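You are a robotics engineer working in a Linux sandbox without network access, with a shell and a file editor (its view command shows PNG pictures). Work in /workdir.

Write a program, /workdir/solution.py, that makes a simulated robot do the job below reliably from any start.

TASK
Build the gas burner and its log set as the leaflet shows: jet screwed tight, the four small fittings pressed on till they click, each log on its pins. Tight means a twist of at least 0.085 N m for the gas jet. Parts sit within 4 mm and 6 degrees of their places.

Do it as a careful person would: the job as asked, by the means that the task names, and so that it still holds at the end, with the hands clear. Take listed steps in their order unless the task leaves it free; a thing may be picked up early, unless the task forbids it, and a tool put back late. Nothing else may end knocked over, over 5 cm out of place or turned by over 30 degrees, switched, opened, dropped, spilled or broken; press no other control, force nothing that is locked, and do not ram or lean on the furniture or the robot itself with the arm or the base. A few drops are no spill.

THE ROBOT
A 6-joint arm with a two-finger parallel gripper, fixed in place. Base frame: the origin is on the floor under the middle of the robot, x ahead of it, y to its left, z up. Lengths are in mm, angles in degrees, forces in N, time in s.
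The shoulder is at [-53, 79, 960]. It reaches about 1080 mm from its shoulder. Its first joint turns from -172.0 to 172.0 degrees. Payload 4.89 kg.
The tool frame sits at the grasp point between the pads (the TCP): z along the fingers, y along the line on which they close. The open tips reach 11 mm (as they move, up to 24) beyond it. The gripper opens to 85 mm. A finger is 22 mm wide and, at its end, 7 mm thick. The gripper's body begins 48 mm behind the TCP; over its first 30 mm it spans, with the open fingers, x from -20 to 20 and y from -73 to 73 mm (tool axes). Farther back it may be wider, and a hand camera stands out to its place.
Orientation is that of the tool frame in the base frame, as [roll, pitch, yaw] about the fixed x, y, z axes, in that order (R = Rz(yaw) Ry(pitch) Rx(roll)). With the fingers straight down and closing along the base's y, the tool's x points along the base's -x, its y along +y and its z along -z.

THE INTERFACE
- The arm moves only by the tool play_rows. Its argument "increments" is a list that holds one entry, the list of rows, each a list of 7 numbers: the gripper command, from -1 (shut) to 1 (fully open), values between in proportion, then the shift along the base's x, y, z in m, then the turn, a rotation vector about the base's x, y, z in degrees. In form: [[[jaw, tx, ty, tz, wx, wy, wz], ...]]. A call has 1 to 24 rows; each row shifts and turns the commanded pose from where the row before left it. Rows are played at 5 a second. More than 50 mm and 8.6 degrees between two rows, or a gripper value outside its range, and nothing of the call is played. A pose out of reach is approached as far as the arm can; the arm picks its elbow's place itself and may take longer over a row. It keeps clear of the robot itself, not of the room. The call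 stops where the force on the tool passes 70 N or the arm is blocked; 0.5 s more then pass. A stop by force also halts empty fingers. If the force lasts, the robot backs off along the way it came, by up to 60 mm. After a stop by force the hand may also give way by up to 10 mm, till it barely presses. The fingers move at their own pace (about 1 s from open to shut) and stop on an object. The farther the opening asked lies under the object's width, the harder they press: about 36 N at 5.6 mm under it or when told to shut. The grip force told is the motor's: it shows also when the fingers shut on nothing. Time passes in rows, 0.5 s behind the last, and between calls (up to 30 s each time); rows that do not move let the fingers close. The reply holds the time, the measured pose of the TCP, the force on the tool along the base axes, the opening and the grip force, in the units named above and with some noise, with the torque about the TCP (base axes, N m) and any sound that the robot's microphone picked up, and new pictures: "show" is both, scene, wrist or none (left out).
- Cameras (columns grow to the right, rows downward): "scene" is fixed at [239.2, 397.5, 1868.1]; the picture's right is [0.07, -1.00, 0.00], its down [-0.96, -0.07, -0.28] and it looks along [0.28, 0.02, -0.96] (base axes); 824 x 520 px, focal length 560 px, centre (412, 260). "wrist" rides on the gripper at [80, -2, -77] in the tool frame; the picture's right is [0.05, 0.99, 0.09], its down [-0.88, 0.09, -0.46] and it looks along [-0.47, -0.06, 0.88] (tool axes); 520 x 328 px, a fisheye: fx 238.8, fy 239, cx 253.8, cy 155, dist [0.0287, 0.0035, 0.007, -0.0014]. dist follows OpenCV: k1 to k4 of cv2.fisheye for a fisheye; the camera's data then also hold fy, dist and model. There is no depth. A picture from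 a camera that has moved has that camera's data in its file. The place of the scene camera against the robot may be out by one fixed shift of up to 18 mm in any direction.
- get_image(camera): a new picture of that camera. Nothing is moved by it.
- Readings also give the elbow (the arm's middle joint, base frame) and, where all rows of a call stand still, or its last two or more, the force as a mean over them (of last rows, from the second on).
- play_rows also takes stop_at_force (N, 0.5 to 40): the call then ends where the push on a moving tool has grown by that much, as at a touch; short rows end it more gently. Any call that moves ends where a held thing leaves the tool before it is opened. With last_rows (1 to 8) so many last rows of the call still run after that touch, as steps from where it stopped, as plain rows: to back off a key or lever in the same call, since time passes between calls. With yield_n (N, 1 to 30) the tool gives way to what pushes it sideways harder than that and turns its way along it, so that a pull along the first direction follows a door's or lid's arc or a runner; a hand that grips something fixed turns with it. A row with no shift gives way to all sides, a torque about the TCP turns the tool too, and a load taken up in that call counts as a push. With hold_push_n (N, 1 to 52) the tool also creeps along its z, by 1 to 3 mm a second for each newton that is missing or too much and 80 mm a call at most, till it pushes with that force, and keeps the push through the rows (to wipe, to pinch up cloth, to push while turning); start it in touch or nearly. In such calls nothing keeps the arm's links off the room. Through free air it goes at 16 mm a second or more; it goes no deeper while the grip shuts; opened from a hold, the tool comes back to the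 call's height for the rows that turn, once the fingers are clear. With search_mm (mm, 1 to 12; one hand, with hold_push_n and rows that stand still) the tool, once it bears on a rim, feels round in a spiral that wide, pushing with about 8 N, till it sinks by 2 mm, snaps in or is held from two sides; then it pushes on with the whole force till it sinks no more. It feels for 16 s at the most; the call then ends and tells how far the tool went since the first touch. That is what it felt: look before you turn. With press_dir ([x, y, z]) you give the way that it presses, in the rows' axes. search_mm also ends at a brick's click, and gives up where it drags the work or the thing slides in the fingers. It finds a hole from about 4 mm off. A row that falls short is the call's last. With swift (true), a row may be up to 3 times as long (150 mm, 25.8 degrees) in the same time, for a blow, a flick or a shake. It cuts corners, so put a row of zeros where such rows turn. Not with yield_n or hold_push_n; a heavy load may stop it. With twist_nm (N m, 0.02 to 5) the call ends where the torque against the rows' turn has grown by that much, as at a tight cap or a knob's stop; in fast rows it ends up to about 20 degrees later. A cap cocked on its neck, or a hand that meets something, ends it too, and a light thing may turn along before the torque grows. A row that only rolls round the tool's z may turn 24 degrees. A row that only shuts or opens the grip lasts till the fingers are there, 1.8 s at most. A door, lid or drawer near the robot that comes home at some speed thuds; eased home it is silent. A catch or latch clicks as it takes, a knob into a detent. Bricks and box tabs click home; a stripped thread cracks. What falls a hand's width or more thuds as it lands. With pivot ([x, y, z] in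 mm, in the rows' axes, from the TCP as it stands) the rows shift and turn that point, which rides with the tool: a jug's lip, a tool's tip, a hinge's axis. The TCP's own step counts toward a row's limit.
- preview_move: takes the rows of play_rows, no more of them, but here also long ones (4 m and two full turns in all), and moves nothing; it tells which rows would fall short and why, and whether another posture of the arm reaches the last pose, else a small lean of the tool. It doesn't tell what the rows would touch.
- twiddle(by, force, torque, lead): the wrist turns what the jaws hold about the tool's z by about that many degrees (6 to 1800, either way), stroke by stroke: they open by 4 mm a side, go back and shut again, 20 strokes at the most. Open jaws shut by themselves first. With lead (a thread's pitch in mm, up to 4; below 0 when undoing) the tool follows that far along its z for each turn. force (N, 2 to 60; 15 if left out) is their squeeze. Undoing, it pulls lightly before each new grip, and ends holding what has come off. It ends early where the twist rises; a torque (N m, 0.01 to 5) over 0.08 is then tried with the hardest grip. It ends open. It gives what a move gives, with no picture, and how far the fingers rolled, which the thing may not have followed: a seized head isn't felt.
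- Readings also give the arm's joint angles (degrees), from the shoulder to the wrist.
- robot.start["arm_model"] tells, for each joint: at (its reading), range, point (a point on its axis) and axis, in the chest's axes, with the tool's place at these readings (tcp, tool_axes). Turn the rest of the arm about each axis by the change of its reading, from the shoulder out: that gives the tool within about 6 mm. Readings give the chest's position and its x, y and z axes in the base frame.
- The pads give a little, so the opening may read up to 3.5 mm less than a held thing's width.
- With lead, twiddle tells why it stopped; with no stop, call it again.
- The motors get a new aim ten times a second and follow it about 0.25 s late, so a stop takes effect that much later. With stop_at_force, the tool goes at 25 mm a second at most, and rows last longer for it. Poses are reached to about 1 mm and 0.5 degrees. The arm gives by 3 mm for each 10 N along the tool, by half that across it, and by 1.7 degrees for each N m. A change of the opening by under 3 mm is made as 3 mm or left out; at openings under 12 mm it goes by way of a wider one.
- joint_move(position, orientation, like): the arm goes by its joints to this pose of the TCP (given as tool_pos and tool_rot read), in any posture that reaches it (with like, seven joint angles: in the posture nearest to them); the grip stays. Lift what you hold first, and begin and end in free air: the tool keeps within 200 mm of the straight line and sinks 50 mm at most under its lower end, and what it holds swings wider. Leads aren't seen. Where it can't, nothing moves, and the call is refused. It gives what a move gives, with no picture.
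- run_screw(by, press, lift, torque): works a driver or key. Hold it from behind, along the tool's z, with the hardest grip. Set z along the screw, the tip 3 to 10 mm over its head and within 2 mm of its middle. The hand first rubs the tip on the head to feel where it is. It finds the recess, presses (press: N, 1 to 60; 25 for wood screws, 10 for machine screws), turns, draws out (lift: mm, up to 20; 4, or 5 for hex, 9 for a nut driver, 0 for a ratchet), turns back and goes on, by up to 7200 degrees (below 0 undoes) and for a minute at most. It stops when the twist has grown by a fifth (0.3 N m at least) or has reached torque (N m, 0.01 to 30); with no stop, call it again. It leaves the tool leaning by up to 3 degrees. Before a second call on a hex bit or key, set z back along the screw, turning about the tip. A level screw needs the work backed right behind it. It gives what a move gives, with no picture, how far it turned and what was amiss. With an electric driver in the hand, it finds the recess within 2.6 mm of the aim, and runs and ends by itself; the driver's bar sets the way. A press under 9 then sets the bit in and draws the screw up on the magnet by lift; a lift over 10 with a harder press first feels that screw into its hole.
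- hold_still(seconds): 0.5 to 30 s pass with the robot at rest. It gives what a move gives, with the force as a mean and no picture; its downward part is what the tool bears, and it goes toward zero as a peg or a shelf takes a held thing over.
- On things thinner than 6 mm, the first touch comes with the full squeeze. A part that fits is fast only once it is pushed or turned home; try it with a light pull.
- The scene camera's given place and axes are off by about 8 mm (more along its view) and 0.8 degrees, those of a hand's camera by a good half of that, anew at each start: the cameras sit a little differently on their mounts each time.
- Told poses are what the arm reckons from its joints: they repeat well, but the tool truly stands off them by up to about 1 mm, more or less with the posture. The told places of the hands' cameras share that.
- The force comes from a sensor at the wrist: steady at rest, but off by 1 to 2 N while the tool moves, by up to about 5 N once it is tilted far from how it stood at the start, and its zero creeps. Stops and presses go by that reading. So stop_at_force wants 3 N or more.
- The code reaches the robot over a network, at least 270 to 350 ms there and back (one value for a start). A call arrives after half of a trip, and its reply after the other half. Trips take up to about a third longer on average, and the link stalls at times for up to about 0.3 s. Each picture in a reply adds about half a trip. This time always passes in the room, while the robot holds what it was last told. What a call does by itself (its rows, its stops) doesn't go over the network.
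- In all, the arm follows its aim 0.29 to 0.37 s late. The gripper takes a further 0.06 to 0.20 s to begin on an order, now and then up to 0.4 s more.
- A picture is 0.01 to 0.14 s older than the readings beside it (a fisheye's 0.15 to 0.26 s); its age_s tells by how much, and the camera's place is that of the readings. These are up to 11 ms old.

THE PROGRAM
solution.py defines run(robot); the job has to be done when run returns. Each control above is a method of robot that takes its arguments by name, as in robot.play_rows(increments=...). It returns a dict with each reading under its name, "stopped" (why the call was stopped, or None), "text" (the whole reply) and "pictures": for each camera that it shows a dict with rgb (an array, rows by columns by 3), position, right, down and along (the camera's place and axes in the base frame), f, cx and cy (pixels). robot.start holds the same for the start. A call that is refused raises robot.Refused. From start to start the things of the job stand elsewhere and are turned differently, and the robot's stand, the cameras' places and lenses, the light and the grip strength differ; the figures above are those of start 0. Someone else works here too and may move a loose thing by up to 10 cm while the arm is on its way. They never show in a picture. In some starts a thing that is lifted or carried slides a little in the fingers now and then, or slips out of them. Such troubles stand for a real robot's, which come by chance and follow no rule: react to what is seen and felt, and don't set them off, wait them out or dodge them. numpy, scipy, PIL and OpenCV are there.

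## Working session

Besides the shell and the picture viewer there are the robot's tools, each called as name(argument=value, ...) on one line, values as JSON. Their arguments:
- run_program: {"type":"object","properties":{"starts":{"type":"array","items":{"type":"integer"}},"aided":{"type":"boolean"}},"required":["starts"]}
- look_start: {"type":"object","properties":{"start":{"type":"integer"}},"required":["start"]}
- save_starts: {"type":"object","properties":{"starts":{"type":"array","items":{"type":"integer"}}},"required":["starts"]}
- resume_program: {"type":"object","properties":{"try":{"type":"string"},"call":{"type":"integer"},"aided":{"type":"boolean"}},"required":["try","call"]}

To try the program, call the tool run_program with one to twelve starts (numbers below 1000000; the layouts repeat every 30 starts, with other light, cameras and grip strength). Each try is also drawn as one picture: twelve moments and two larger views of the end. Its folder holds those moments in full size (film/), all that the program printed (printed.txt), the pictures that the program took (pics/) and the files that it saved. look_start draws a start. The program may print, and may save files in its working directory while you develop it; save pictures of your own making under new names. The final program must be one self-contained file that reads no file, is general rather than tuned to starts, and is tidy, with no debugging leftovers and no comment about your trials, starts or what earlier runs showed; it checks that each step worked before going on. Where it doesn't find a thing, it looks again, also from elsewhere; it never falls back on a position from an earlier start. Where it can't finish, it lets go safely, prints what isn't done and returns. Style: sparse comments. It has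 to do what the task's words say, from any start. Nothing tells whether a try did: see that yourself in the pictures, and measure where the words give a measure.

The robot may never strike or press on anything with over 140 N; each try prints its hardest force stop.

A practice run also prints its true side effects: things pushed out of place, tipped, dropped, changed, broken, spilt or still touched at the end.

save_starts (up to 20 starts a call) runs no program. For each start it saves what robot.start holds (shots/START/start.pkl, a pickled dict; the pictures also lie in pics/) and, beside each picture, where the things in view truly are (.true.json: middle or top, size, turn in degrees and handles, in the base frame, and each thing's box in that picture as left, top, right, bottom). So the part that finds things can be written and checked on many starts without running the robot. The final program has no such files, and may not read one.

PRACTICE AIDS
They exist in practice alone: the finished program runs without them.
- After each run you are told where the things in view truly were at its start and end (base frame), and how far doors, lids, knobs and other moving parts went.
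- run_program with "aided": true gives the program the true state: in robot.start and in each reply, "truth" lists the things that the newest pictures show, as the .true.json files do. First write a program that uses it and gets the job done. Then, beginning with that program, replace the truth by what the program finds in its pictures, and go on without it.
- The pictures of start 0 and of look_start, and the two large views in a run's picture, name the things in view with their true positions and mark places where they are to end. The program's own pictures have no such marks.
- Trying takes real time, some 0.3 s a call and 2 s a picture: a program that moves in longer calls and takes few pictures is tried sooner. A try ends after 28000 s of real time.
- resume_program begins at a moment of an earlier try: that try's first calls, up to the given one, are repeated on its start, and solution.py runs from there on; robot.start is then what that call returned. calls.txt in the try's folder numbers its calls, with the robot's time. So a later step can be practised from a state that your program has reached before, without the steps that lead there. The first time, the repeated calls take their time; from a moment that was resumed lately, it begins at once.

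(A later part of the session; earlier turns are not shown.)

```bash
cd /workdir; cat dev/src/05*.py dev/src/06*.py
```

```text
# ---------------------------------------------------------------- the arm

SHOULDER = np.array([60.0, 0.0, 960.0])
UPPER_ARM, FOREARM, SIDE_STEP, WRIST_LINK, TOOL_LENGTH = 425.0, 392.0, 134.0, 100.0, 242.0
STRETCH, FOLD = 814.0, 230.0


def posture(T):
    """Base turn, wrist radius, TCP height and the three wrist angles that give a tool pose."""
    wrist = T[:3, 3] - TOOL_LENGTH * T[:3, 2] - SHOULDER
    base = bearing(wrist) - np.degrees(np.arcsin(min(1, SIDE_STEP / norm(wrist[:2]))))
    out, left = heading(base), heading(base + 90)
    link = unit(np.cross(T[:3, 2], left))
    spin = np.degrees(np.arctan2(T[:3, 1] @ link, -T[:3, 0] @ link))
    return np.array([base, (wrist - WRIST_LINK * link) @ out, T[2, 3],
                     np.degrees(np.arctan2(link[2], link @ out)), angle_between(T[:3, 2], left), spin])


def linkage(q):
    """Tool axes and the three wrist joints' places, from the forearm on, of a posture."""
    base, radius, height, lift, sway, spin = q
    R = rz(base) @ ry(-lift) @ rx(90 - sway) @ ry(180) @ rz(spin)
    link = rz(base) @ ry(-lift)[:, 0]
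    first = SHOULDER + radius * heading(base)
    first[2] = height - TOOL_LENGTH * R[2, 2] - WRIST_LINK * link[2]
    second = first + SIDE_STEP * heading(base + 90)
    return R, np.array([first, second, second + WRIST_LINK * link])


def tool_pose(q):
    """The tool pose of a posture, drawn in as far as the arm's length asks."""
    rise = linkage(q)[1][0, 2] - SHOULDER[2]
    R, joints = linkage([q[0], min(q[1], np.sqrt(max(STRETCH ** 2 - rise ** 2, 0))), *q[2:]])
    return pose(joints[2] + TOOL_LENGTH * R[:, 2], R)


def reachable(T):
    q = posture(T)
    span = norm(linkage(q)[1][0] - SHOULDER)
    return FOLD < span <= STRETCH + 0.01 and q[1] > 150 and -108 < q[0] < 120 and abs(q[5]) < 171 \
        and abs(q[3]) < 75 and 20 < q[4] < 160


def between(A, B, step=45.0, angle=8.0):
    """Poses along the straight way from A to B."""
    d, w = B[:3, 3] - A[:3, 3], turn_vector(B[:3, :3] @ A[:3, :3].T)
    n = max(1, int(np.ceil(max(norm(d) / step, norm(w) / angle))))
    return [pose(A[:3, 3] + d * k / n, turn(w * k / n) @ A[:3, :3]) for k in range(1, n + 1)]


def sweep(a, b):
    """Poses along the even change from one posture to another."""
    change = abs(b - a) * (14, 1, 1, 6, 6, 5.5)
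    n = max(1, int(np.ceil(norm(change) / 38)))
    return [tool_pose(a + (b - a) * k / n) for k in range(1, n + 1)]


class Arm:
    def __init__(self, robot):
        self.robot, self.opening, self.mount = robot, 85.0, np.eye(4)
        self.heard, self.holding = '', 0
        self.read(robot.start)
        picture = robot.start['pictures'].get('wrist') or robot.get_image(camera='wrist')['pictures']['wrist']
        self.camera = inverse(self.T) @ View(picture).told

    def read(self, reply):
        self.T = pose(reply['tool_pos'], Rotation.from_euler('xyz', reply['tool_rot'], degrees=True).as_matrix())
        self.force, self.torque = np.array(reply['ft_force']), np.array(reply['ft_torque'])
        self.width = reply['width']
        self.heard += str(reply.get('heard', ''))
        if self.holding and (self.width < self.holding - 5 or 'left the tool' in str(reply['stopped'])):
            self.holding = 0
            raise Trouble('the part slipped out of the fingers')
        return reply['stopped']

    def play(self, steps, **options):
        """Plays steps of shift and turn; returns why the arm stopped early, if it did."""
        jaw = float(np.clip(self.opening / 42.5 - 1, -1, 1))
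        rows = [[jaw, *(float(v) / 1000 for v in s[:3]), *(float(v) for v in s[3:])] for s in steps]
        options.setdefault('show', 'none')
        for k in range(0, len(rows), 24):
            stop = self.read(self.robot.play_rows(increments=[rows[k:k + 24]], **options))
            if stop:
                return stop
        return None

    def follow(self, poses, **options):
        steps, last = [], self.T
        for target in poses:
            for T in between(last, target, 48.0, 8.4):
                steps.append([*(T[:3, 3] - last[:3, 3]), *turn_vector(T[:3, :3] @ last[:3, :3].T)])
                last = T
        return self.play(steps + [np.zeros(6)], **options)

    def line(self, T, step=20.0, **options):
        return self.follow(between(self.T, T, step, 5.0), **options)

    def trim(self, T):
        """Takes out what is left of the error, in the whole steps that the arm resolves."""
        for _ in range(3):
            d, w = T[:3, 3] - self.T[:3, 3], turn_vector(T[:3, :3] @ self.T[:3, :3].T)
            step = np.r_[np.round(d) * (abs(d) > 0.62), np.round(2 * w) / 2 * (abs(w) > 0.3)]
            if not step.any():
                return
            n = int(max(norm(d) / 10, norm(w) / 3)) + 1
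            self.play([step / n] * n + [np.zeros(6)])

    def slide(self, d, step, force=None):
        """A straight shift that ends early at a touch of the given force."""
        n = max(1, int(np.ceil(norm(d) / step - 1e-6)))
        options = {'stop_at_force': force} if force else {}
        return self.play([np.r_[np.asarray(d) / n, 0, 0, 0]] * n, **options)

    def jaws(self, opening):
        self.opening = opening
        return self.play([np.zeros(6)] * 3)

    def look(self):
        picture = self.robot.get_image(camera='wrist')['pictures']['wrist']
        return View(picture, self.T, self.width).again(self.mount)

    def aimed(self, target, distance, R):
        """The tool pose with axes R whose camera looks at the target."""
        return pose(target - R @ (self.camera[:3, 3] + distance * self.camera[:3, 2]), R)


def backed(T, distance):
    return shifted(T, -distance * T[:3, 2])


def raised(T, height):
    return tool_pose(posture(shifted(T, height * UP)))


def hand_axes(side, pitch=0.0):
    """Fingers down with the camera toward the given bearing, then swung toward that side."""
    return rz(side) @ rx(180) @ ry(pitch)


# ---------------------------------------------------------------- clearance

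def box_gap(boxes, points):
    """Least signed distance of the points from any of the boxes."""
    d = abs(points[:, None] - boxes.mean(1)) - (boxes[:, 1] - boxes[:, 0]) / 2
    return (norm(np.maximum(d, 0), axis=2) + np.minimum(d.max(2), 0)).min()


CORNERS = np.array(list(itertools.product((0, 1), repeat=3)))


def corners(boxes, T):
    return apply(T, boxes[:, CORNERS, (0, 1, 2)].reshape(-1, 3))


class Room:
    """The table, the wall behind it and what stands on it."""

    FAR = 30.0

    def __init__(self, table, things):
        self.table, self.things = table, things

    def bounds_gap(self, points, floor=True):
        gap = self.table.wall[1] - (points @ self.table.wall[0]).max()
        return min(gap, points[:, 2].min() - self.table.height) if floor else gap

    def gap(self, boxes, T, floor=True):
        points, back = corners(boxes, T), inverse(T)
        gap = min(self.FAR, self.bounds_gap(points, floor))
        for thing in self.things:
            if gap < 0:
                break
            if box_gap(boxes, apply(back, thing.middle())[None]) - thing.shape.radius > gap:
                continue
            skin = apply(back @ thing.T, thing.shape.skin())
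            skin = skin[((skin > boxes[:, 0].min(0) - gap) & (skin < boxes[:, 1].max(0) + gap)).all(1)]
            if len(skin):
                gap = min(gap, box_gap(boxes, skin))
            if gap < 4 and thing.shape.holds(apply(inverse(thing.T), points)).any():
                gap = min(gap, -1)
        return gap

    def arm_gap(self, T):
        first, second, third = linkage(posture(T))[1]
        inward = unit(SHOULDER - first)
        balls = np.array([first, second, third, (first + second) / 2, (second + third) / 2,
                          first + 90 * inward, first + 180 * inward])
        gap = min(self.FAR, self.bounds_gap(balls) - 65)
        for thing in self.things:
            if norm(balls - thing.middle(), axis=1).min() - thing.shape.radius - 65 < gap:
                skin = apply(thing.T, thing.shape.skin()[::3])
                gap = min(gap, norm(skin[:, None] - balls, axis=2).min() - 65)
        return gap

    def finger_gap(self, T, width):
        return self.gap(hand_boxes(round(width))[:4], T, floor=False)

    def body_gap(self, T, width):
        return min(self.gap(hand_boxes(round(width))[4:], T), self.arm_gap(T))

    def hand_gap(self, T, width):
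        return min(self.gap(hand_boxes(round(width)), T), self.arm_gap(T))


# ---------------------------------------------------------------- grasps

# Width between the pads, the point to hold, and how far below it the fingertips may reach.
Hold = namedtuple('Hold', 'width contact depth')
HOLDS = {
    'gas jet': Hold(18, (0, 0, 8), 6),
    'igniter button': Hold(23.6, (0, 0, 11), 8.5),
    'pilot hood': Hold(16.8, (0, 0, 9.5), 7),
    'spark electrode': Hold(16.8, (0, 0, 10.5), 7),
    'flame sensor': Hold(16.6, (0, 0, 9), 7),
    'burner bar': Hold(25.6, (40, 0, 15), 7),
    'grate bar': Hold(17.4, (0, 0, 51), 8),
    'oak log': Hold(46, (0, 0, 14.6), 11),
    'ash log': Hold(40, (0, 0, 15), 11),
    'birch log': Hold(28.6, (0, 0, 10.8), 8),
    'charred log': Hold(28.8, (0, 0, 10.8), 8),
}
Grasp = namedtuple('Grasp', 'cost T opening')
Plan = namedtuple('Plan', 'cost grasp seat')


def pad_pose(contact, R, along, depth, width, opening, floor):
    """The tool pose with axes R whose pads straddle a line through the contact, centred on it."""
    down = unit(R[:, 2] - (R[:, 2] @ along) * along)
    lean = R[:, 2] @ along
    slope = max(abs(lean), 1e-3) / (R[:, 2] @ down)
    corner = np.array([11 * np.sign(R[:, 0] @ down), 0, tip_reach(width)])
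    if abs(lean) < 1e-3:
        corner[0] = 0

    def placed(h):
        span = -h * slope + min(h / slope, 22 / (R[:, 2] @ down) - h * slope)
        return pose(contact + h * down - along * np.sign(lean) * (abs(lean) >= 1e-3) * span / 2 - R @ corner, R)

    lowest = min(corners(hand_boxes(round(w))[:4], placed(depth))[:, 2].min() for w in (width, opening))
    depth += min(0, lowest - floor) / -down[2]
    return placed(depth), depth


def grasps(thing, floor, rolls=(0,)):
    """Ways to take a part as it lies, the handiest first; the first of the rolls is preferred."""
    hold, T = HOLDS[thing.name], thing.T
    floor += DECK * (apply(T, thing.shape.points)[:, 2].min() > floor + DECK - 4)
    small, upright = thing.name in SMALL, abs(T[2, 2]) > 0.8
    by_leg = thing.name == 'grate bar' and not upright
    pitches = (0, 15, -15, 25, -25, 35, -35, 40, -40, 45, -45, 50, -50, 55, -55, 60, -60)
    if small and upright:
        lines = [heading(bearing(T[:3, 0]) + a) for a in range(30, 390, 60 if thing.name == 'gas jet' else 20)]
    else:
        lines = [sign * T[:3, 2 if small or by_leg else 0] for sign in (1, -1)]
    shifts = (0,) if small else (0, -12, 12, -25, 25, -40, 40)
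    spots = [(np.add(hold.contact, (x, 0, 0)), abs(x) / 8) for x in shifts]
    if by_leg:
        spots = [((leg, 0, z), 0) for leg in (-68, 68) for z in (18, 13)]
    out = []
    for along, pitch, (spot, cost), roll, margin in itertools.product(lines, pitches, spots, rolls, (7, 4)):
        across = unit(np.cross(along, UP))
        R = np.array([along, across, np.cross(along, across)]).T @ rx(roll) @ ry(pitch)
        contact, opening = apply(T, spot), hold.width + 2 * margin
        for _ in range(3):
            grasp, depth = pad_pose(contact, R, along, hold.depth + abs(pitch) / 15, hold.width, opening, floor + 1.8)
            if not small or upright or R[:, 2] @ T[:3, 2] > -0.3:
                break
            # The fingertips must not reach far past the foot of a part that is to be stood up.
            tips = corners(hand_boxes(round(hold.width))[:2], inverse(T) @ grasp)
            contact = contact - T[:3, 2] * (2.5 + tips[:, 2].min())
        if depth > 3:
            cost += abs(pitch) / 15 + abs(abs(roll) - rolls[0]) / 4 + (7 - margin) / 2
            out.append(Grasp(cost + max(0, 6 - depth), grasp, opening))
    return sorted(out, key=lambda g: g.cost)


def tightness(room, poses, opening):
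    """A cost for how close the hand comes to things at these poses; infinite where it cannot go."""
    cost = 0
    for T in poses:
        body = room.body_gap(T, opening) if reachable(T) else 0
        finger = room.finger_gap(T, opening) if body > 5 else 0
        if finger < 1:
            return np.inf
        cost = max(cost, max(0, 16 - body) / 3 + max(0, 4 - finger) * 1.5)
    return cost


def awkwardness(T):
    """A cost for setting a part down with the hand at this pose."""
    if not reachable(T):
        return np.inf
    q = posture(T)
    return abs(q[3]) / 20 + abs(q[4] - 90) / 20 + max(0, abs(q[5]) - 130) / 10 + 8 * max(0, -T[2, 0])


def setting(room, name, held, seats, limit):
    """The cost and number of the handiest seat for a part that is held so."""
    best, opening = (limit, None), HOLDS[name].width + 9
    for cost, k in sorted((awkwardness(seat @ held), k) for k, seat in enumerate(seats)):
        if cost >= best[0]:
            break
        there, T = Room(room.table, room.things + [Thing(name, seats[k])]), seats[k] @ held
        cost += max(tightness(there, [T], opening), tightness(room, [shifted(T, 25 * UP)], opening))
        best = min(best, (cost, k), key=lambda b: b[0])
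    return best


def plan(room, thing, seats, options, limit=30, settings=None):
    """The best of the grasps that serve both to take the part and to put it on one of the seats."""
    rest = Room(room.table, [t for t in room.things if t is not thing])
    best, settings, most = None, {} if settings is None else settings, limit
    for k, grasp in enumerate(options):
        if grasp.cost + settings.get(k, [0])[0] >= limit or not reachable(grasp.T):
            continue
        held = inverse(thing.T) @ grasp.T
        if any(seat[2, :3] @ held[:3, 2] < -0.4 for seat in seats):
            cost = grasp.cost + tightness(room, [backed(grasp.T, d) for d in (0, 20, 40)], grasp.opening)
            if cost < limit and k not in settings:
                settings[k] = setting(rest, thing.name, held, seats, most - grasp.cost)
            if cost < limit and settings[k][1] is not None and cost + settings[k][0] < limit:
                limit = cost + settings[k][0]
                best = Plan(limit, grasp, seats[settings[k][1]])
    return best


def raking(room, thing):
    """The pose in which the shut fingers hook behind a part, and the pull that brings it nearer."""
    skin, tip, best = apply(thing.T, thing.shape.skin()), tip_reach(0), (np.inf, None)
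    inset = min(40, room.table.inset(thing) - 5)
    arms = [0] if thing.name in SMALL else np.array([-0.6, 0.6, -0.3, 0.3]) * thing.shape.radius
    for arm, veer in itertools.product(arms, (0, 10, -10, 20, -20, 35, -35)):
        spot = apply(thing.T, HOLDS[thing.name].contact) + arm * thing.T[:3, 0]
        out = heading(bearing(spot - SHOULDER) + veer)
        lane = skin[abs((skin - spot) @ np.cross(out, UP)) < 12]
        stops = (Thing(thing.name, shifted(thing.T, -d * out)) for d in range(20, 90, 10))
        free = len(list(itertools.takewhile(
            lambda t: room.gap(t.shape.boxes, t.T, False) > 3 and room.table.inset(t) > inset, stops)))
        for lean, lap, camera in itertools.product(range(10, 60, 5), (16, 10, 6), (1, -1)):
            cost = lean / 10 + abs(veer) / 15 - lap / 3 - free - abs(arm) / 15
            if not free or cost >= best[0]:
                continue
            R = hand_axes(bearing(camera * out), camera * lean)
            back = camera * R[:, 0]
            touch = lane[(lane @ back).argmax()]
            touch = touch + 2.5 * back - ((touch - spot) @ R[:, 1]) * R[:, 1]
            lap = min(lap, (touch[2] - room.table.height - 2.5) / -R[2, 2])
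            T, pull = pose(touch + 11 * back + (lap - tip) * R[:, 2], R), -10 * (free + 1) * out
            cost += tightness(room, [T, backed(T, 40), shifted(T, pull / 2), shifted(T, pull)], 0)
            best = min(best, (cost, (T, pull)), key=lambda b: b[0])
    return best[1]
```

```bash
cd /workdir; cat dev/src/07*.py dev/src/08*.py
```

```text
# ---------------------------------------------------------------- moving about and looking

SEARCH_ORDER = ['oak log', 'ash log', 'burner bar', 'grate bar', 'grate bar', 'birch log', 'birch log', 'charred log',
                'igniter button', 'flame sensor', 'pilot hood', 'spark electrode', 'gas jet']
SURE = 0.35
# Radius of each arc from which the table is surveyed, and the side to which the camera is turned on it.
ARCS = (620, -90), (480, -45), (700, -135)


class Bench:
    """What the robot knows of the table, and how it moves over it."""

    def __init__(self, robot):
        self.robot, self.arm = robot, Arm(robot)
        self.things, self.mounted = [], []
        self.pan = self.table = self.palette = None
        self.load = self.held = None
        self.doubt = 0.47
        scene = View(robot.start['pictures']['scene']).T
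        self.centre = scene[:3, 3] + scene[:3, 2] * (SHOULDER[2] - 220 - scene[2, 3]) / scene[2, 2]

    def room(self, *without):
        return Room(self.table, [t for t in self.things if t is not self.load and t not in without])

    def loose(self):
        return [t for t in self.things if t.name in HOLDS and t not in self.mounted]

    def scenery(self, *without):
        return [(t.shape, self.arm.T @ self.held if t is self.load else t.T) for t in self.things if t not in without]

    def gap(self, T):
        room = self.room()
        gap = room.hand_gap(T, self.arm.width)
        return min(gap, room.gap(self.load.shape.boxes, T @ self.held)) if self.load else gap

    def overhang(self, T):
        """How far the fingers and their load reach below the TCP."""
        points = corners(hand_boxes(round(self.arm.width))[:4], T)
        if self.load:
            points = np.vstack([points, apply(T @ self.held, self.load.shape.points)])
        return T[2, 3] - points[:, 2].min()

    def route(self, goal):
        a, b = posture(self.arm.T), posture(goal)
        ends = [min(self.gap(T), 8) - 1.5 for T in (self.arm.T, goal)]
        if norm(goal[:3, 3] - self.arm.T[:3, 3]) < 70 and abs(a - b)[3:].max() < 25:
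            path = between(self.arm.T, goal, 15, 4)
            if all(self.gap(T) > min(ends) for T in path):
                return path
        for height, radius in sorted(itertools.product((90, 120, 155, 200, 250, 310), (999, 600, 480, 380)),
                                     key=lambda v: v[0] - v[1] / 3):
            over = [np.r_[q[:2], max(q[2], self.table.height + height + self.overhang(T)), q[3:]]
                    for q, T in ((a, self.arm.T), (b, goal))]
            inner = [np.r_[q[0], min(q[1], radius), q[2:]] for q in over]
            legs = [sweep(p, q) for p, q in zip([a, over[0], *inner, over[1]], [over[0], *inner, over[1], b])]
            needs = ends[0], ends[0], 18, ends[1], ends[1]
            if all(self.gap(T) > needs[k] for k in (2, 1, 3, 0, 4) for T in legs[k]):
                return sum(legs, [])
        raise Trouble('no free way for the arm')

    def go(self, goal):
        arm = self.arm
        for _ in range(2):
            stop = arm.follow(self.route(goal))
            if stop:
                break
            if norm(arm.T[:3, 3] - goal[:3, 3]) < 6:
                return
            note('short', arm.T[:3, 3] - goal[:3, 3], posture(goal))  #DBG
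        raise Trouble(f'the arm stopped on its way ({stop})')

    def view_of(self, target, distance, side=None, pitch=20):
        """Takes a picture of a point from the nearest free pose to the one asked."""
        side = bearing(self.arm.T[:3, 0]) if side is None else side
        changes = itertools.product(range(-165, 181, 15), range(-60, 21, 10), (0, 30, 60, 110))
        for veer, lean, more in sorted(changes, key=lambda c: abs(c[0]) / 3 + abs(c[1]) + c[2] / 2):
            T = self.arm.aimed(target, distance + more, hand_axes(side + veer, pitch + lean))
            if reachable(T) and T[2, 3] - self.overhang(T) > self.table.height + 45 and self.gap(T) > 22:
                self.go(T)
                return self.arm.look()
        raise Trouble('no free place to look from')

    def overview(self, radius, side):
        """Pictures from along an arc high over the table."""
        turns = np.clip(bearing(self.centre - SHOULDER) + np.arange(-60, 49, 18), -91, 125)
        views = []
        for b in turns if bearing(self.arm.T[:3, 3] - SHOULDER) < turns[3] else turns[::-1]:
            T = pose(SHOULDER + radius * heading(b) + 80 * UP, hand_axes(b + side))
            if not self.table:
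                self.arm.follow(sweep(posture(self.arm.T), posture(T)))
            elif self.gap(T) > 15:
                self.go(T)
            views.append(self.arm.look())
        return views

    def survey(self):
        """Finds the pan, the camera's error, the table and the parts."""
        views = []
        for arc in ARCS:
            views += self.overview(*arc)
            T, mount, agree = find_pan([v.again(self.arm.mount) for v in views], self.centre)
            if agree > 0.5:
                break
        else:
            raise Trouble('the burner pan is not to be seen')
        self.set_out(T, mount, views)
        inward = bearing(SHOULDER - self.pan.middle())
        for x, y, distance, side, pitch in ((-70, -20, 215, -120, 25), (70, -20, 215, -60, -5), (0, 0, 280, -20, 25),
                                            (-60, -40, 235, 20, -15), (80, -30, 215, 70, 25), (0, -20, 235, 130, 5)):
            views.append(self.view_of(apply(T, (x, y, DECK)), distance, inward + side, pitch))
        for reaches in (9, 7, 5, 4, 3, 2), (2, 1.5, 1.5):
            T, mount, agree = calibrate(T, views, mount, (), reaches)
        note('pan', T[:3, 3], agree, 'mount', mount[:3, 3], turn_vector(mount[:3, :3]))  #DBG
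        self.set_out(T, mount, views)
        arcs = list(ARCS[1:])
        for name in SEARCH_ORDER:
            while not self.discover(name, views, SURE) and arcs:
                views += self.overview(*arcs.pop())
        self.discover('wooden rest', views, 0)

    def set_out(self, T, mount, views):
        self.pan, self.arm.mount = Thing('burner pan', T), mount
        self.palette = Palette(T, [v.again(mount) for v in views])
        self.table = Table(T, views, self.palette)
        self.things = [self.pan, find_leaflet(self.pan, views, self.palette, self.table)]

    def discover(self, name, views, least):
        thing, worth = find(name, views, self.palette, self.table.height, self.table.area, self.things)
        note(name, worth, thing and off(thing))  #DBG
        if worth > least:
            self.things.append(thing)
        return worth > least

    def seek(self, thing, name, views, area):
        """The likeliest part of that name on the table or else on the pan, and its worth."""
        known = [t for t in self.things[1:] if t is not thing and t.name != 'wooden rest']
        ways, floor = range(len(LIES[name]) if name in SMALL or thing.fell else 1), self.table.height
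        found = find(name, views, self.palette, floor, area, known + [self.pan], ways, thing.fell)
        rim = cv2.convexHull(np.float32(apply(self.pan.T, self.pan.shape.points)[:, :2]))
        size, deck = cv2.intersectConvexConvex(np.float32(area), rim)
        if found[1] > SURE or size < 100:
            return found
        known.append(Thing('studs', self.pan.T))
        return find(name, views, self.palette, floor + DECK, deck[:, 0], known, ways, thing.fell, 'pan')

    def spot(self, thing, views, area):
        """Looks for a loose part in the pictures; tells whether it is there."""
        keep(self, f'spot{self.things.index(thing)}')  #DBG
        found, worth = self.seek(thing, thing.name, views, area)
        note('spot', thing.name, worth, found and off(found))  #DBG
        if worth > SURE:
            thing.T = found.T
        draw(views[0], [(thing.shape, thing.T)], 'spot')  #DBG
        return worth > SURE

    def mistaken(self, thing, views):
        """Tells whether a small part looks more like another one, and if so swaps the two."""
        rivals = [t for t in self.loose() if t.name in SMALL and thing.name in SMALL]
        best = max(rivals, key=lambda t: self.seek(thing, t.name, views, disc(thing.middle(), 15))[1], default=thing)
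        thing.T, best.T = best.T, thing.T
        if best is not thing: note('TROUBLE', 'mistaken', thing.name, best.name)  #DBG
        return best is not thing

    def search(self, thing):
        """Looks for a part round where it was, then all over the table."""
        place, side = thing.middle(), bearing(self.arm.T[:3, 0])
        return self.spot(thing, [self.view_of(place, 300, side + veer) for veer in (0, 80, -80)], disc(place, 200)) \
            or any(self.spot(thing, self.overview(*arc), self.table.area) for arc in ARCS)

    def close_views(self, thing):
        """Pictures of a part from close by, a long one lying across the first."""
        side = bearing(self.arm.T[:3, 0])
        if thing.name not in SMALL:
            side += wrap(bearing(thing.T[:3, 0]) + 90 - side, 180)
        views = [self.view_of(thing.middle(), 160 + 0.4 * thing.shape.radius, side)]
        if propped(thing):
            side, end = bearing(self.arm.T[:3, 0]), 0.67 * thing.shape.radius * thing.T[:3, 0]
            views += [self.view_of(thing.middle() + s * end, 190, side + s * 90, -5) for s in (-1, 1)]
        return views

    def locate(self, thing):
        """Finds a loose part from close by, wherever it has got to."""
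        for _ in range(5):
            place, views = thing.middle(), self.close_views(thing)
            if self.spot(thing, views, disc(place, 40)):
                if norm(thing.middle() - place) < 25 and not self.mistaken(thing, views):
                    return
            elif not self.search(thing):
                break
        raise Trouble(f'the {thing.name} is not to be seen')

    def assembly(self):
        """The pan and what is mounted on it, as one shape."""
        return Shape(*[Solid(s.tone, apply(inverse(self.pan.T) @ t.T, s.points), s.trust)
                       for t in [self.pan] + self.mounted for s in t.shape.solids])

    def move_pan(self, T):
        change = T @ inverse(self.pan.T)
        for thing in [self.pan] + self.mounted:
            thing.T = change @ thing.T

    def register(self, view):
        """Fits the pan and what is on it to a fresh picture."""
        T, agree = fit_pose(self.assembly(), self.pan.T, [view], (2, 2, 0.6, 0.02, 0.02, 0.6),
                            self.scenery(self.pan, *self.mounted), reaches=(4, 3, 2, 1.5))
        note('register', T[:3, 3] - self.pan.T[:3, 3], turn_vector(T[:3, :3] @ self.pan.T[:3, :3].T), agree)  #DBG
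        if agree < self.doubt:
            if not self.search_pan():
                self.doubt = max(0.25, agree - 0.1)
            raise Trouble('the burner pan had to be found anew')
        self.move_pan(T)

    def search_pan(self):
        """Finds the pan from high up; tells whether it has moved."""
        views, others = self.overview(*ARCS[0]), self.scenery(self.pan, self.load, *self.mounted)
        shape, fits = self.assembly(), []
        for T in self.pan.T, *patches('burner pan', views, self.palette, self.table, others):
            T = T @ pose(R=rz(180 * (T[:3, 0] @ self.pan.T[:3, 0] < 0)))
            fits.append(fit_pose(shape, T, views, (20, 20, 0.1, 0.02, 0.02, 5), others, reaches=(9, 7, 5, 4, 3, 2)))
        T = max(fits, key=lambda f: f[1])[0]
        note('pan found', T[:3, 3] - self.pan.T[:3, 3], [f[1] for f in fits])  #DBG
        moved = norm(T[:3, 3] - self.pan.T[:3, 3]) > 3
        self.move_pan(T)
        return moved


# ---------------------------------------------------------------- handling

# A part's place in the pan's frame, and how far above it the part is clear of its pins.
Place = namedtuple('Place', 'name x y z yaw entry')
PLACES = [
    Place('gas jet', -122, SPINE, 22.2, None, 8),
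    Place('burner bar', 0, SPINE, 34, 0, 12),
    *[Place(name, x, STUD_ROW, 20.2, None, 10) for name, x in STUDS.items()],
    *[Place('grate bar', x, SPINE, DECK, 90, 14) for x in (-80, 80)],
    Place('ash log', 0, SPINE - 45, 71, 0, 22.5),
    Place('oak log', 0, SPINE + 45, 71, 0, 22.5),
    Place('birch log', -79, SPINE, 105.2, 115, 15),
    Place('birch log', 79, SPINE, 105.2, 65, 15),
    Place('charred log', 0, SPINE, 105.2, 90, 15),
]
HANDY = 6, 9
PADS = np.array([0, 0, 16])
# Shifts and turns, in the tool's axes, by which a part may have slid between the pads.
SLIDES = [(0, 0, 0, 0, 4.5, 0), (0, 0, 0, 0, -4.5, 0), (0, 0, 3.5, 0, 0, 0), (0, 0, 7, 0, 0, 0)]
WIDE_SLIDES = [(x, 0, z, 0, tip, 0) for tip in (0, 6, -6, 12, -12) for x in range(-8, 9, 4) for z in (-4, 0, 5, 10)]


def squared(held):
    """The pose in the hand of a part whose flat sides have laid themselves against the pads."""
    side = held[:3, abs(held[1, :3]).argmax()]
    return pose(PADS, swing(side * np.sign(side[1]), (0, 1, 0))) @ pose(-PADS) @ held


class Hands(Bench):
    def grip(self, thing, grasp):
        """Takes hold of a part if it is still where it was seen."""
        arm, held, before = self.arm, inverse(grasp.T) @ thing.T, thing.middle()
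        arm.jaws(grasp.opening)
        self.go(backed(grasp.T, 35))
        view = arm.look()
        agree = settle(thing, [view], self.scenery(thing), 2, shifts=() if thing.name in SMALL else (-3.5, 3.5))
        note('last look', agree, thing.middle() - before, off(thing))  #DBG
        draw(view, [(thing.shape, thing.T)], 'last')  #DBG
        if agree < (0.25 if thing.fell else 0.4) or norm(thing.middle() - before) > 5:
            return False
        T = shifted(grasp.T, thing.middle() - before)
        arm.trim(backed(T, 35))
        if not arm.slide(T[:3, 3] - arm.T[:3, 3], 5, 7):
            arm.trim(T)
            held = shifted(held, (T[:3, 3] - arm.T[:3, 3]) @ T[:3, :3] * (1, 0, 1))
            arm.jaws(0)
            note('gripped', arm.width, arm.force, arm.T[:3, 3] - T[:3, 3])  #DBG
            if abs(arm.width + 1 - HOLDS[thing.name].width) < (14 if roll_of(thing) else 4):
                flat = thing.name in ('grate bar', 'burner bar')
                self.load, self.held, arm.holding = thing, squared(held) if flat else held, arm.width
                arm.slide(25 * UP, 8)
                note('lifted', arm.width, arm.force, arm.torque)  #DBG
                return True
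            arm.jaws(grasp.opening)
        arm.line(backed(T, 40))
        return False

    def release(self, margin=5):
        """Opens the fingers a little and draws the hand back."""
        arm, thing = self.arm, self.load
        thing.T, arm.holding, self.load = arm.T @ self.held, 0, None
        arm.jaws(max(arm.width, HOLDS[thing.name].width) + 2 * margin)
        arm.line(backed(arm.T, 40), 10)

    def put(self, T):
        """Sets the held part down on the table."""
        arm = self.arm
        self.go(shifted(T, 30 * UP) @ inverse(self.held))
        self.measure(arm.look())
        arm.trim(shifted(T, 25 * UP) @ inverse(self.held))
        arm.slide(-19 * UP, 4, 4) or arm.slide(-8 * UP, 1.5, 3)
        note('put', (arm.T @ self.held)[2, 3] - T[2, 3], arm.force)  #DBG
        self.release()

    def recover(self):
        """Frees the hand after a step that went wrong."""
        arm, thing = self.arm, self.load
        arm.play([np.zeros(6)] * 5)
        if thing and arm.width > 2:
            arm.slide(30 * UP, 4, 25)
            self.put(thing.T)
        elif thing:
            fall = apply(arm.T @ self.held, thing.shape.middle) - thing.middle()
            thing.T, thing.fell, self.load = shifted(thing.T, fall * (1, 1, 0)), True, None
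        arm.line(raised(arm.T, 50))

    def free_spots(self, thing, shun):
        """Places on the table with room round them, the best first."""
        chart = Chart(self.table.area, 10, 20)
        free = np.uint8(chart.within)
        inset = cv2.distanceTransform(free, cv2.DIST_L2, 5) * chart.step
        for other in self.room(thing).things:
            cells = (apply(other.T, other.shape.points)[:, :2] - chart.xy[0, 0]) / chart.step
            cv2.fillConvexPoly(free, cv2.convexHull(np.int32(cells)), 0)
        free[~chart.within] = 1
        space = cv2.distanceTransform(free, cv2.DIST_L2, 5) * chart.step
        strain = np.maximum(abs(norm(chart.xy - SHOULDER[:2], axis=2) - 650) - 130, 0)
        score = 50 + np.minimum(space, 100) + 0.5 * np.minimum(inset, 120) - 0.5 * strain \
            - 0.03 * norm(chart.xy - thing.middle()[:2], axis=2)
        for point in shun:
            score -= np.maximum(220 - norm(chart.xy - point[:2], axis=2), 0)
        score[(inset < 50) | (space < 35)] = 0
        return [np.r_[chart.xy[at], self.table.height] for at, worth in chart.peaks(score, 25, 55) if worth > 0]

    def ways(self, thing):
        """The grasps that suit the mounting of a part."""
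        options = grasps(thing, self.table.height)
        if thing.name not in SMALL and thing.T[2, 2] < 0.99:
            return []
        if thing.name == 'gas jet':
            return [g for g in options if g.T[2, 2] < -0.999]
        if thing.name == 'burner bar':
            tab = apply(thing.T, (122, 0, 12))
            return [g for g in options if 55 < apply(inverse(g.T), tab)[0] < 88]
        return options

    def stages(self, thing, shun):
        """Poses on the table from which the part can well be taken to its place."""
        R = ry(90) if thing.T[2, 2] < -0.8 else thing.T[:3, :3] if thing.name in STUDS else np.eye(3)
        place, lie = self.place_for(thing), resting(thing.name, R)
        options = self.ways(Thing(thing.name, shifted(lie, self.table.height * UP)))
        room, found, settings = self.room(thing), [], {}
        # A part that has rolled over is turned back by no more than 55 degrees at a time.
        laid = resting(thing.name, R @ rx(roll_of(thing) - np.clip(roll_of(thing), -55, 55)))
        for spot, yaw in itertools.product(self.free_spots(thing, shun), range(0, 360, 30)):
            move = pose(spot, rz(yaw)) @ pose(-self.table.height * UP)
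            there = Thing(thing.name, pose(spot, rz(yaw)) @ lie)
            if self.table.inset(there) > 20 \
                    and all(room.gap(thing.shape.boxes, shifted(there.T, h * UP), False) > 12 for h in (0, 25, 50)):
                onward = plan(Room(self.table, room.things + [there]), there, self.seats(place),
                              [g._replace(T=move @ g.T) for g in options], HANDY[thing.name in SMALL], settings)
                found += [pose(spot, rz(yaw)) @ laid] * bool(onward)
            if len(found) > 7:
                break
        return found

    def fetch(self, thing, shun=()):
        """Moves a part to where it is easier to take, or first what is in the way."""
        rolls = (20, -20, 10, -10, 0) if roll_of(thing) else (0, 10, -10)
        stages, options = self.stages(thing, shun), grasps(thing, self.table.height, rolls)
        others = [t for t in self.loose() if t is not thing and not shun]
        far = norm((thing.middle() - SHOULDER)[:2]) > 750
        if found := plan(self.room(), thing, stages, options):
            note('fetch', thing.name, len(stages), found.cost, posture(found.grasp.T).round(), found.seat[:3, 3])  #DBG
            if self.grip(thing, found.grasp):
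                self.put(found.seat)
        elif found := plan(self.room(*others), thing, stages, options):
            self.make_way(others, [found.grasp.T, backed(found.grasp.T, 40)], found.grasp.opening)
        elif far and (stroke := raking(self.room(thing), thing)):
            self.rake(thing, *stroke)
        elif far and (stroke := raking(self.room(thing, *others), thing)):
            self.make_way(others, [stroke[0], shifted(*stroke)], 0)
        else:
            raise Trouble(f'the {thing.name} cannot be reached')

    def make_way(self, things, poses, opening):
        thing = max(things, key=lambda t: tightness(Room(self.table, [t]), poses, opening))
        note('TROUBLE', 'in the way', thing.name)  #DBG
        self.locate(thing)
        self.fetch(thing, [poses[0][:3, 3], *linkage(posture(poses[0]))[1]])

    def rake(self, thing, T, pull):
        """Draws a part that lies too far out nearer with the shut fingers."""
        arm = self.arm
        note('rake', thing.name, posture(T).round(), pull)  #DBG
        arm.jaws(0)
        self.go(backed(T, 40))
        arm.trim(backed(T, 40))
        arm.slide(T[:3, 3] - arm.T[:3, 3], 4, 4)
        arm.slide(pull, 4, 20)
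        note('raked', arm.force, arm.T[:3, 3] - T[:3, 3])  #DBG
        arm.line(shifted(backed(arm.T, 15), 25 * UP), 10)
        thing.T = shifted(thing.T, pull * (1 if thing.name in SMALL else 0.5))

    def place_for(self, thing):
        return [p for p in PLACES if p.name == thing.name][sum(t.name == thing.name for t in self.mounted)]

    def measure(self, view, widely=True):
        """Fits the held part, which may have slid or tipped between the pads, to a picture."""
        tool, thing = self.arm.T, self.load
        others = () if thing.name in SMALL else self.scenery(thing)
        keep(self, 'measure')  #DBG

        def fit(starts):
            return fit_pose(thing.shape, tool @ self.held, [view], (0.5, 0.6, 1, 0.7, 1, 1), others,
                            tool[:3, :3], (5, 4, 3, 2, 1.5), apply(tool, PADS), starts)

        T, agree = fit(SLIDES[2:] if thing.name in SQUAT else SLIDES)
        wide = None  #DBG
        if widely and agree < 0.5 and (wide := fit(WIDE_SLIDES))[1] > max(0.5, agree + 0.15):
            T, agree = wide
        held = inverse(tool) @ T  #DBG
        note('measure', 100 if wide else 4, apply(held, thing.shape.middle) - apply(self.held, thing.shape.middle), turn_vector(held[:3, :3] @ self.held[:3, :3].T), agree, off(Thing(thing.name, T)))  #DBG
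        if agree > (0.35 if widely else 0.5):
            self.held = inverse(tool) @ T
        return agree > 0.35

    def seats(self, place):
        yaws = range(0, 360, 15) if place.yaw is None else [place.yaw + a for a in (0, 180)]
        loose = pose(4 * UP if place.name in STUDS else (0, 0, 0))
        return [self.pan.T @ loose @ pose(place[1:4], rz(a)) for a in yaws[:1 if place.name == 'burner bar' else None]]

    def nearest_seat(self, place):
        """The seat that asks the least turn of the held part."""
        R = (self.arm.T @ self.held)[:3, :3]
        if place.yaw is None:
            return pose(apply(self.pan.T, place[1:4]), swing(R[:, 2], UP) @ R)
        return max(self.seats(place), key=lambda seat: seat[:3, 0] @ R[:, 0])

    def align(self, place, clear):
        """Brings the held part over its pins by sight, that far clear of them."""
        arm, high = self.arm, clear > 20
        for _ in range(3):
            view = arm.look()
            self.register(view)
            seen = self.measure(view, high)
            draw(view, [(self.load.shape, arm.T @ self.held), (self.assembly(), self.pan.T)], 'align')  #DBG
            if high and not seen:
                raise Trouble('the part does not sit in the fingers as it should')
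            goal = shifted(self.nearest_seat(place), (place.entry + clear) * UP) @ inverse(self.held)
            far = norm(goal[:3, 3] - arm.T[:3, 3])
            arm.trim(goal)
            note('aligned', far, arm.T[:3, 3] - goal[:3, 3], turn_vector(arm.T[:3, :3] @ goal[:3, :3].T))  #DBG
            if far < 1.5:
                break

    def height(self, place):
        """How far the held part is above its seat."""
        return (self.arm.T @ self.held)[2, 3] - self.pan.T[2, 3] - place.z
```

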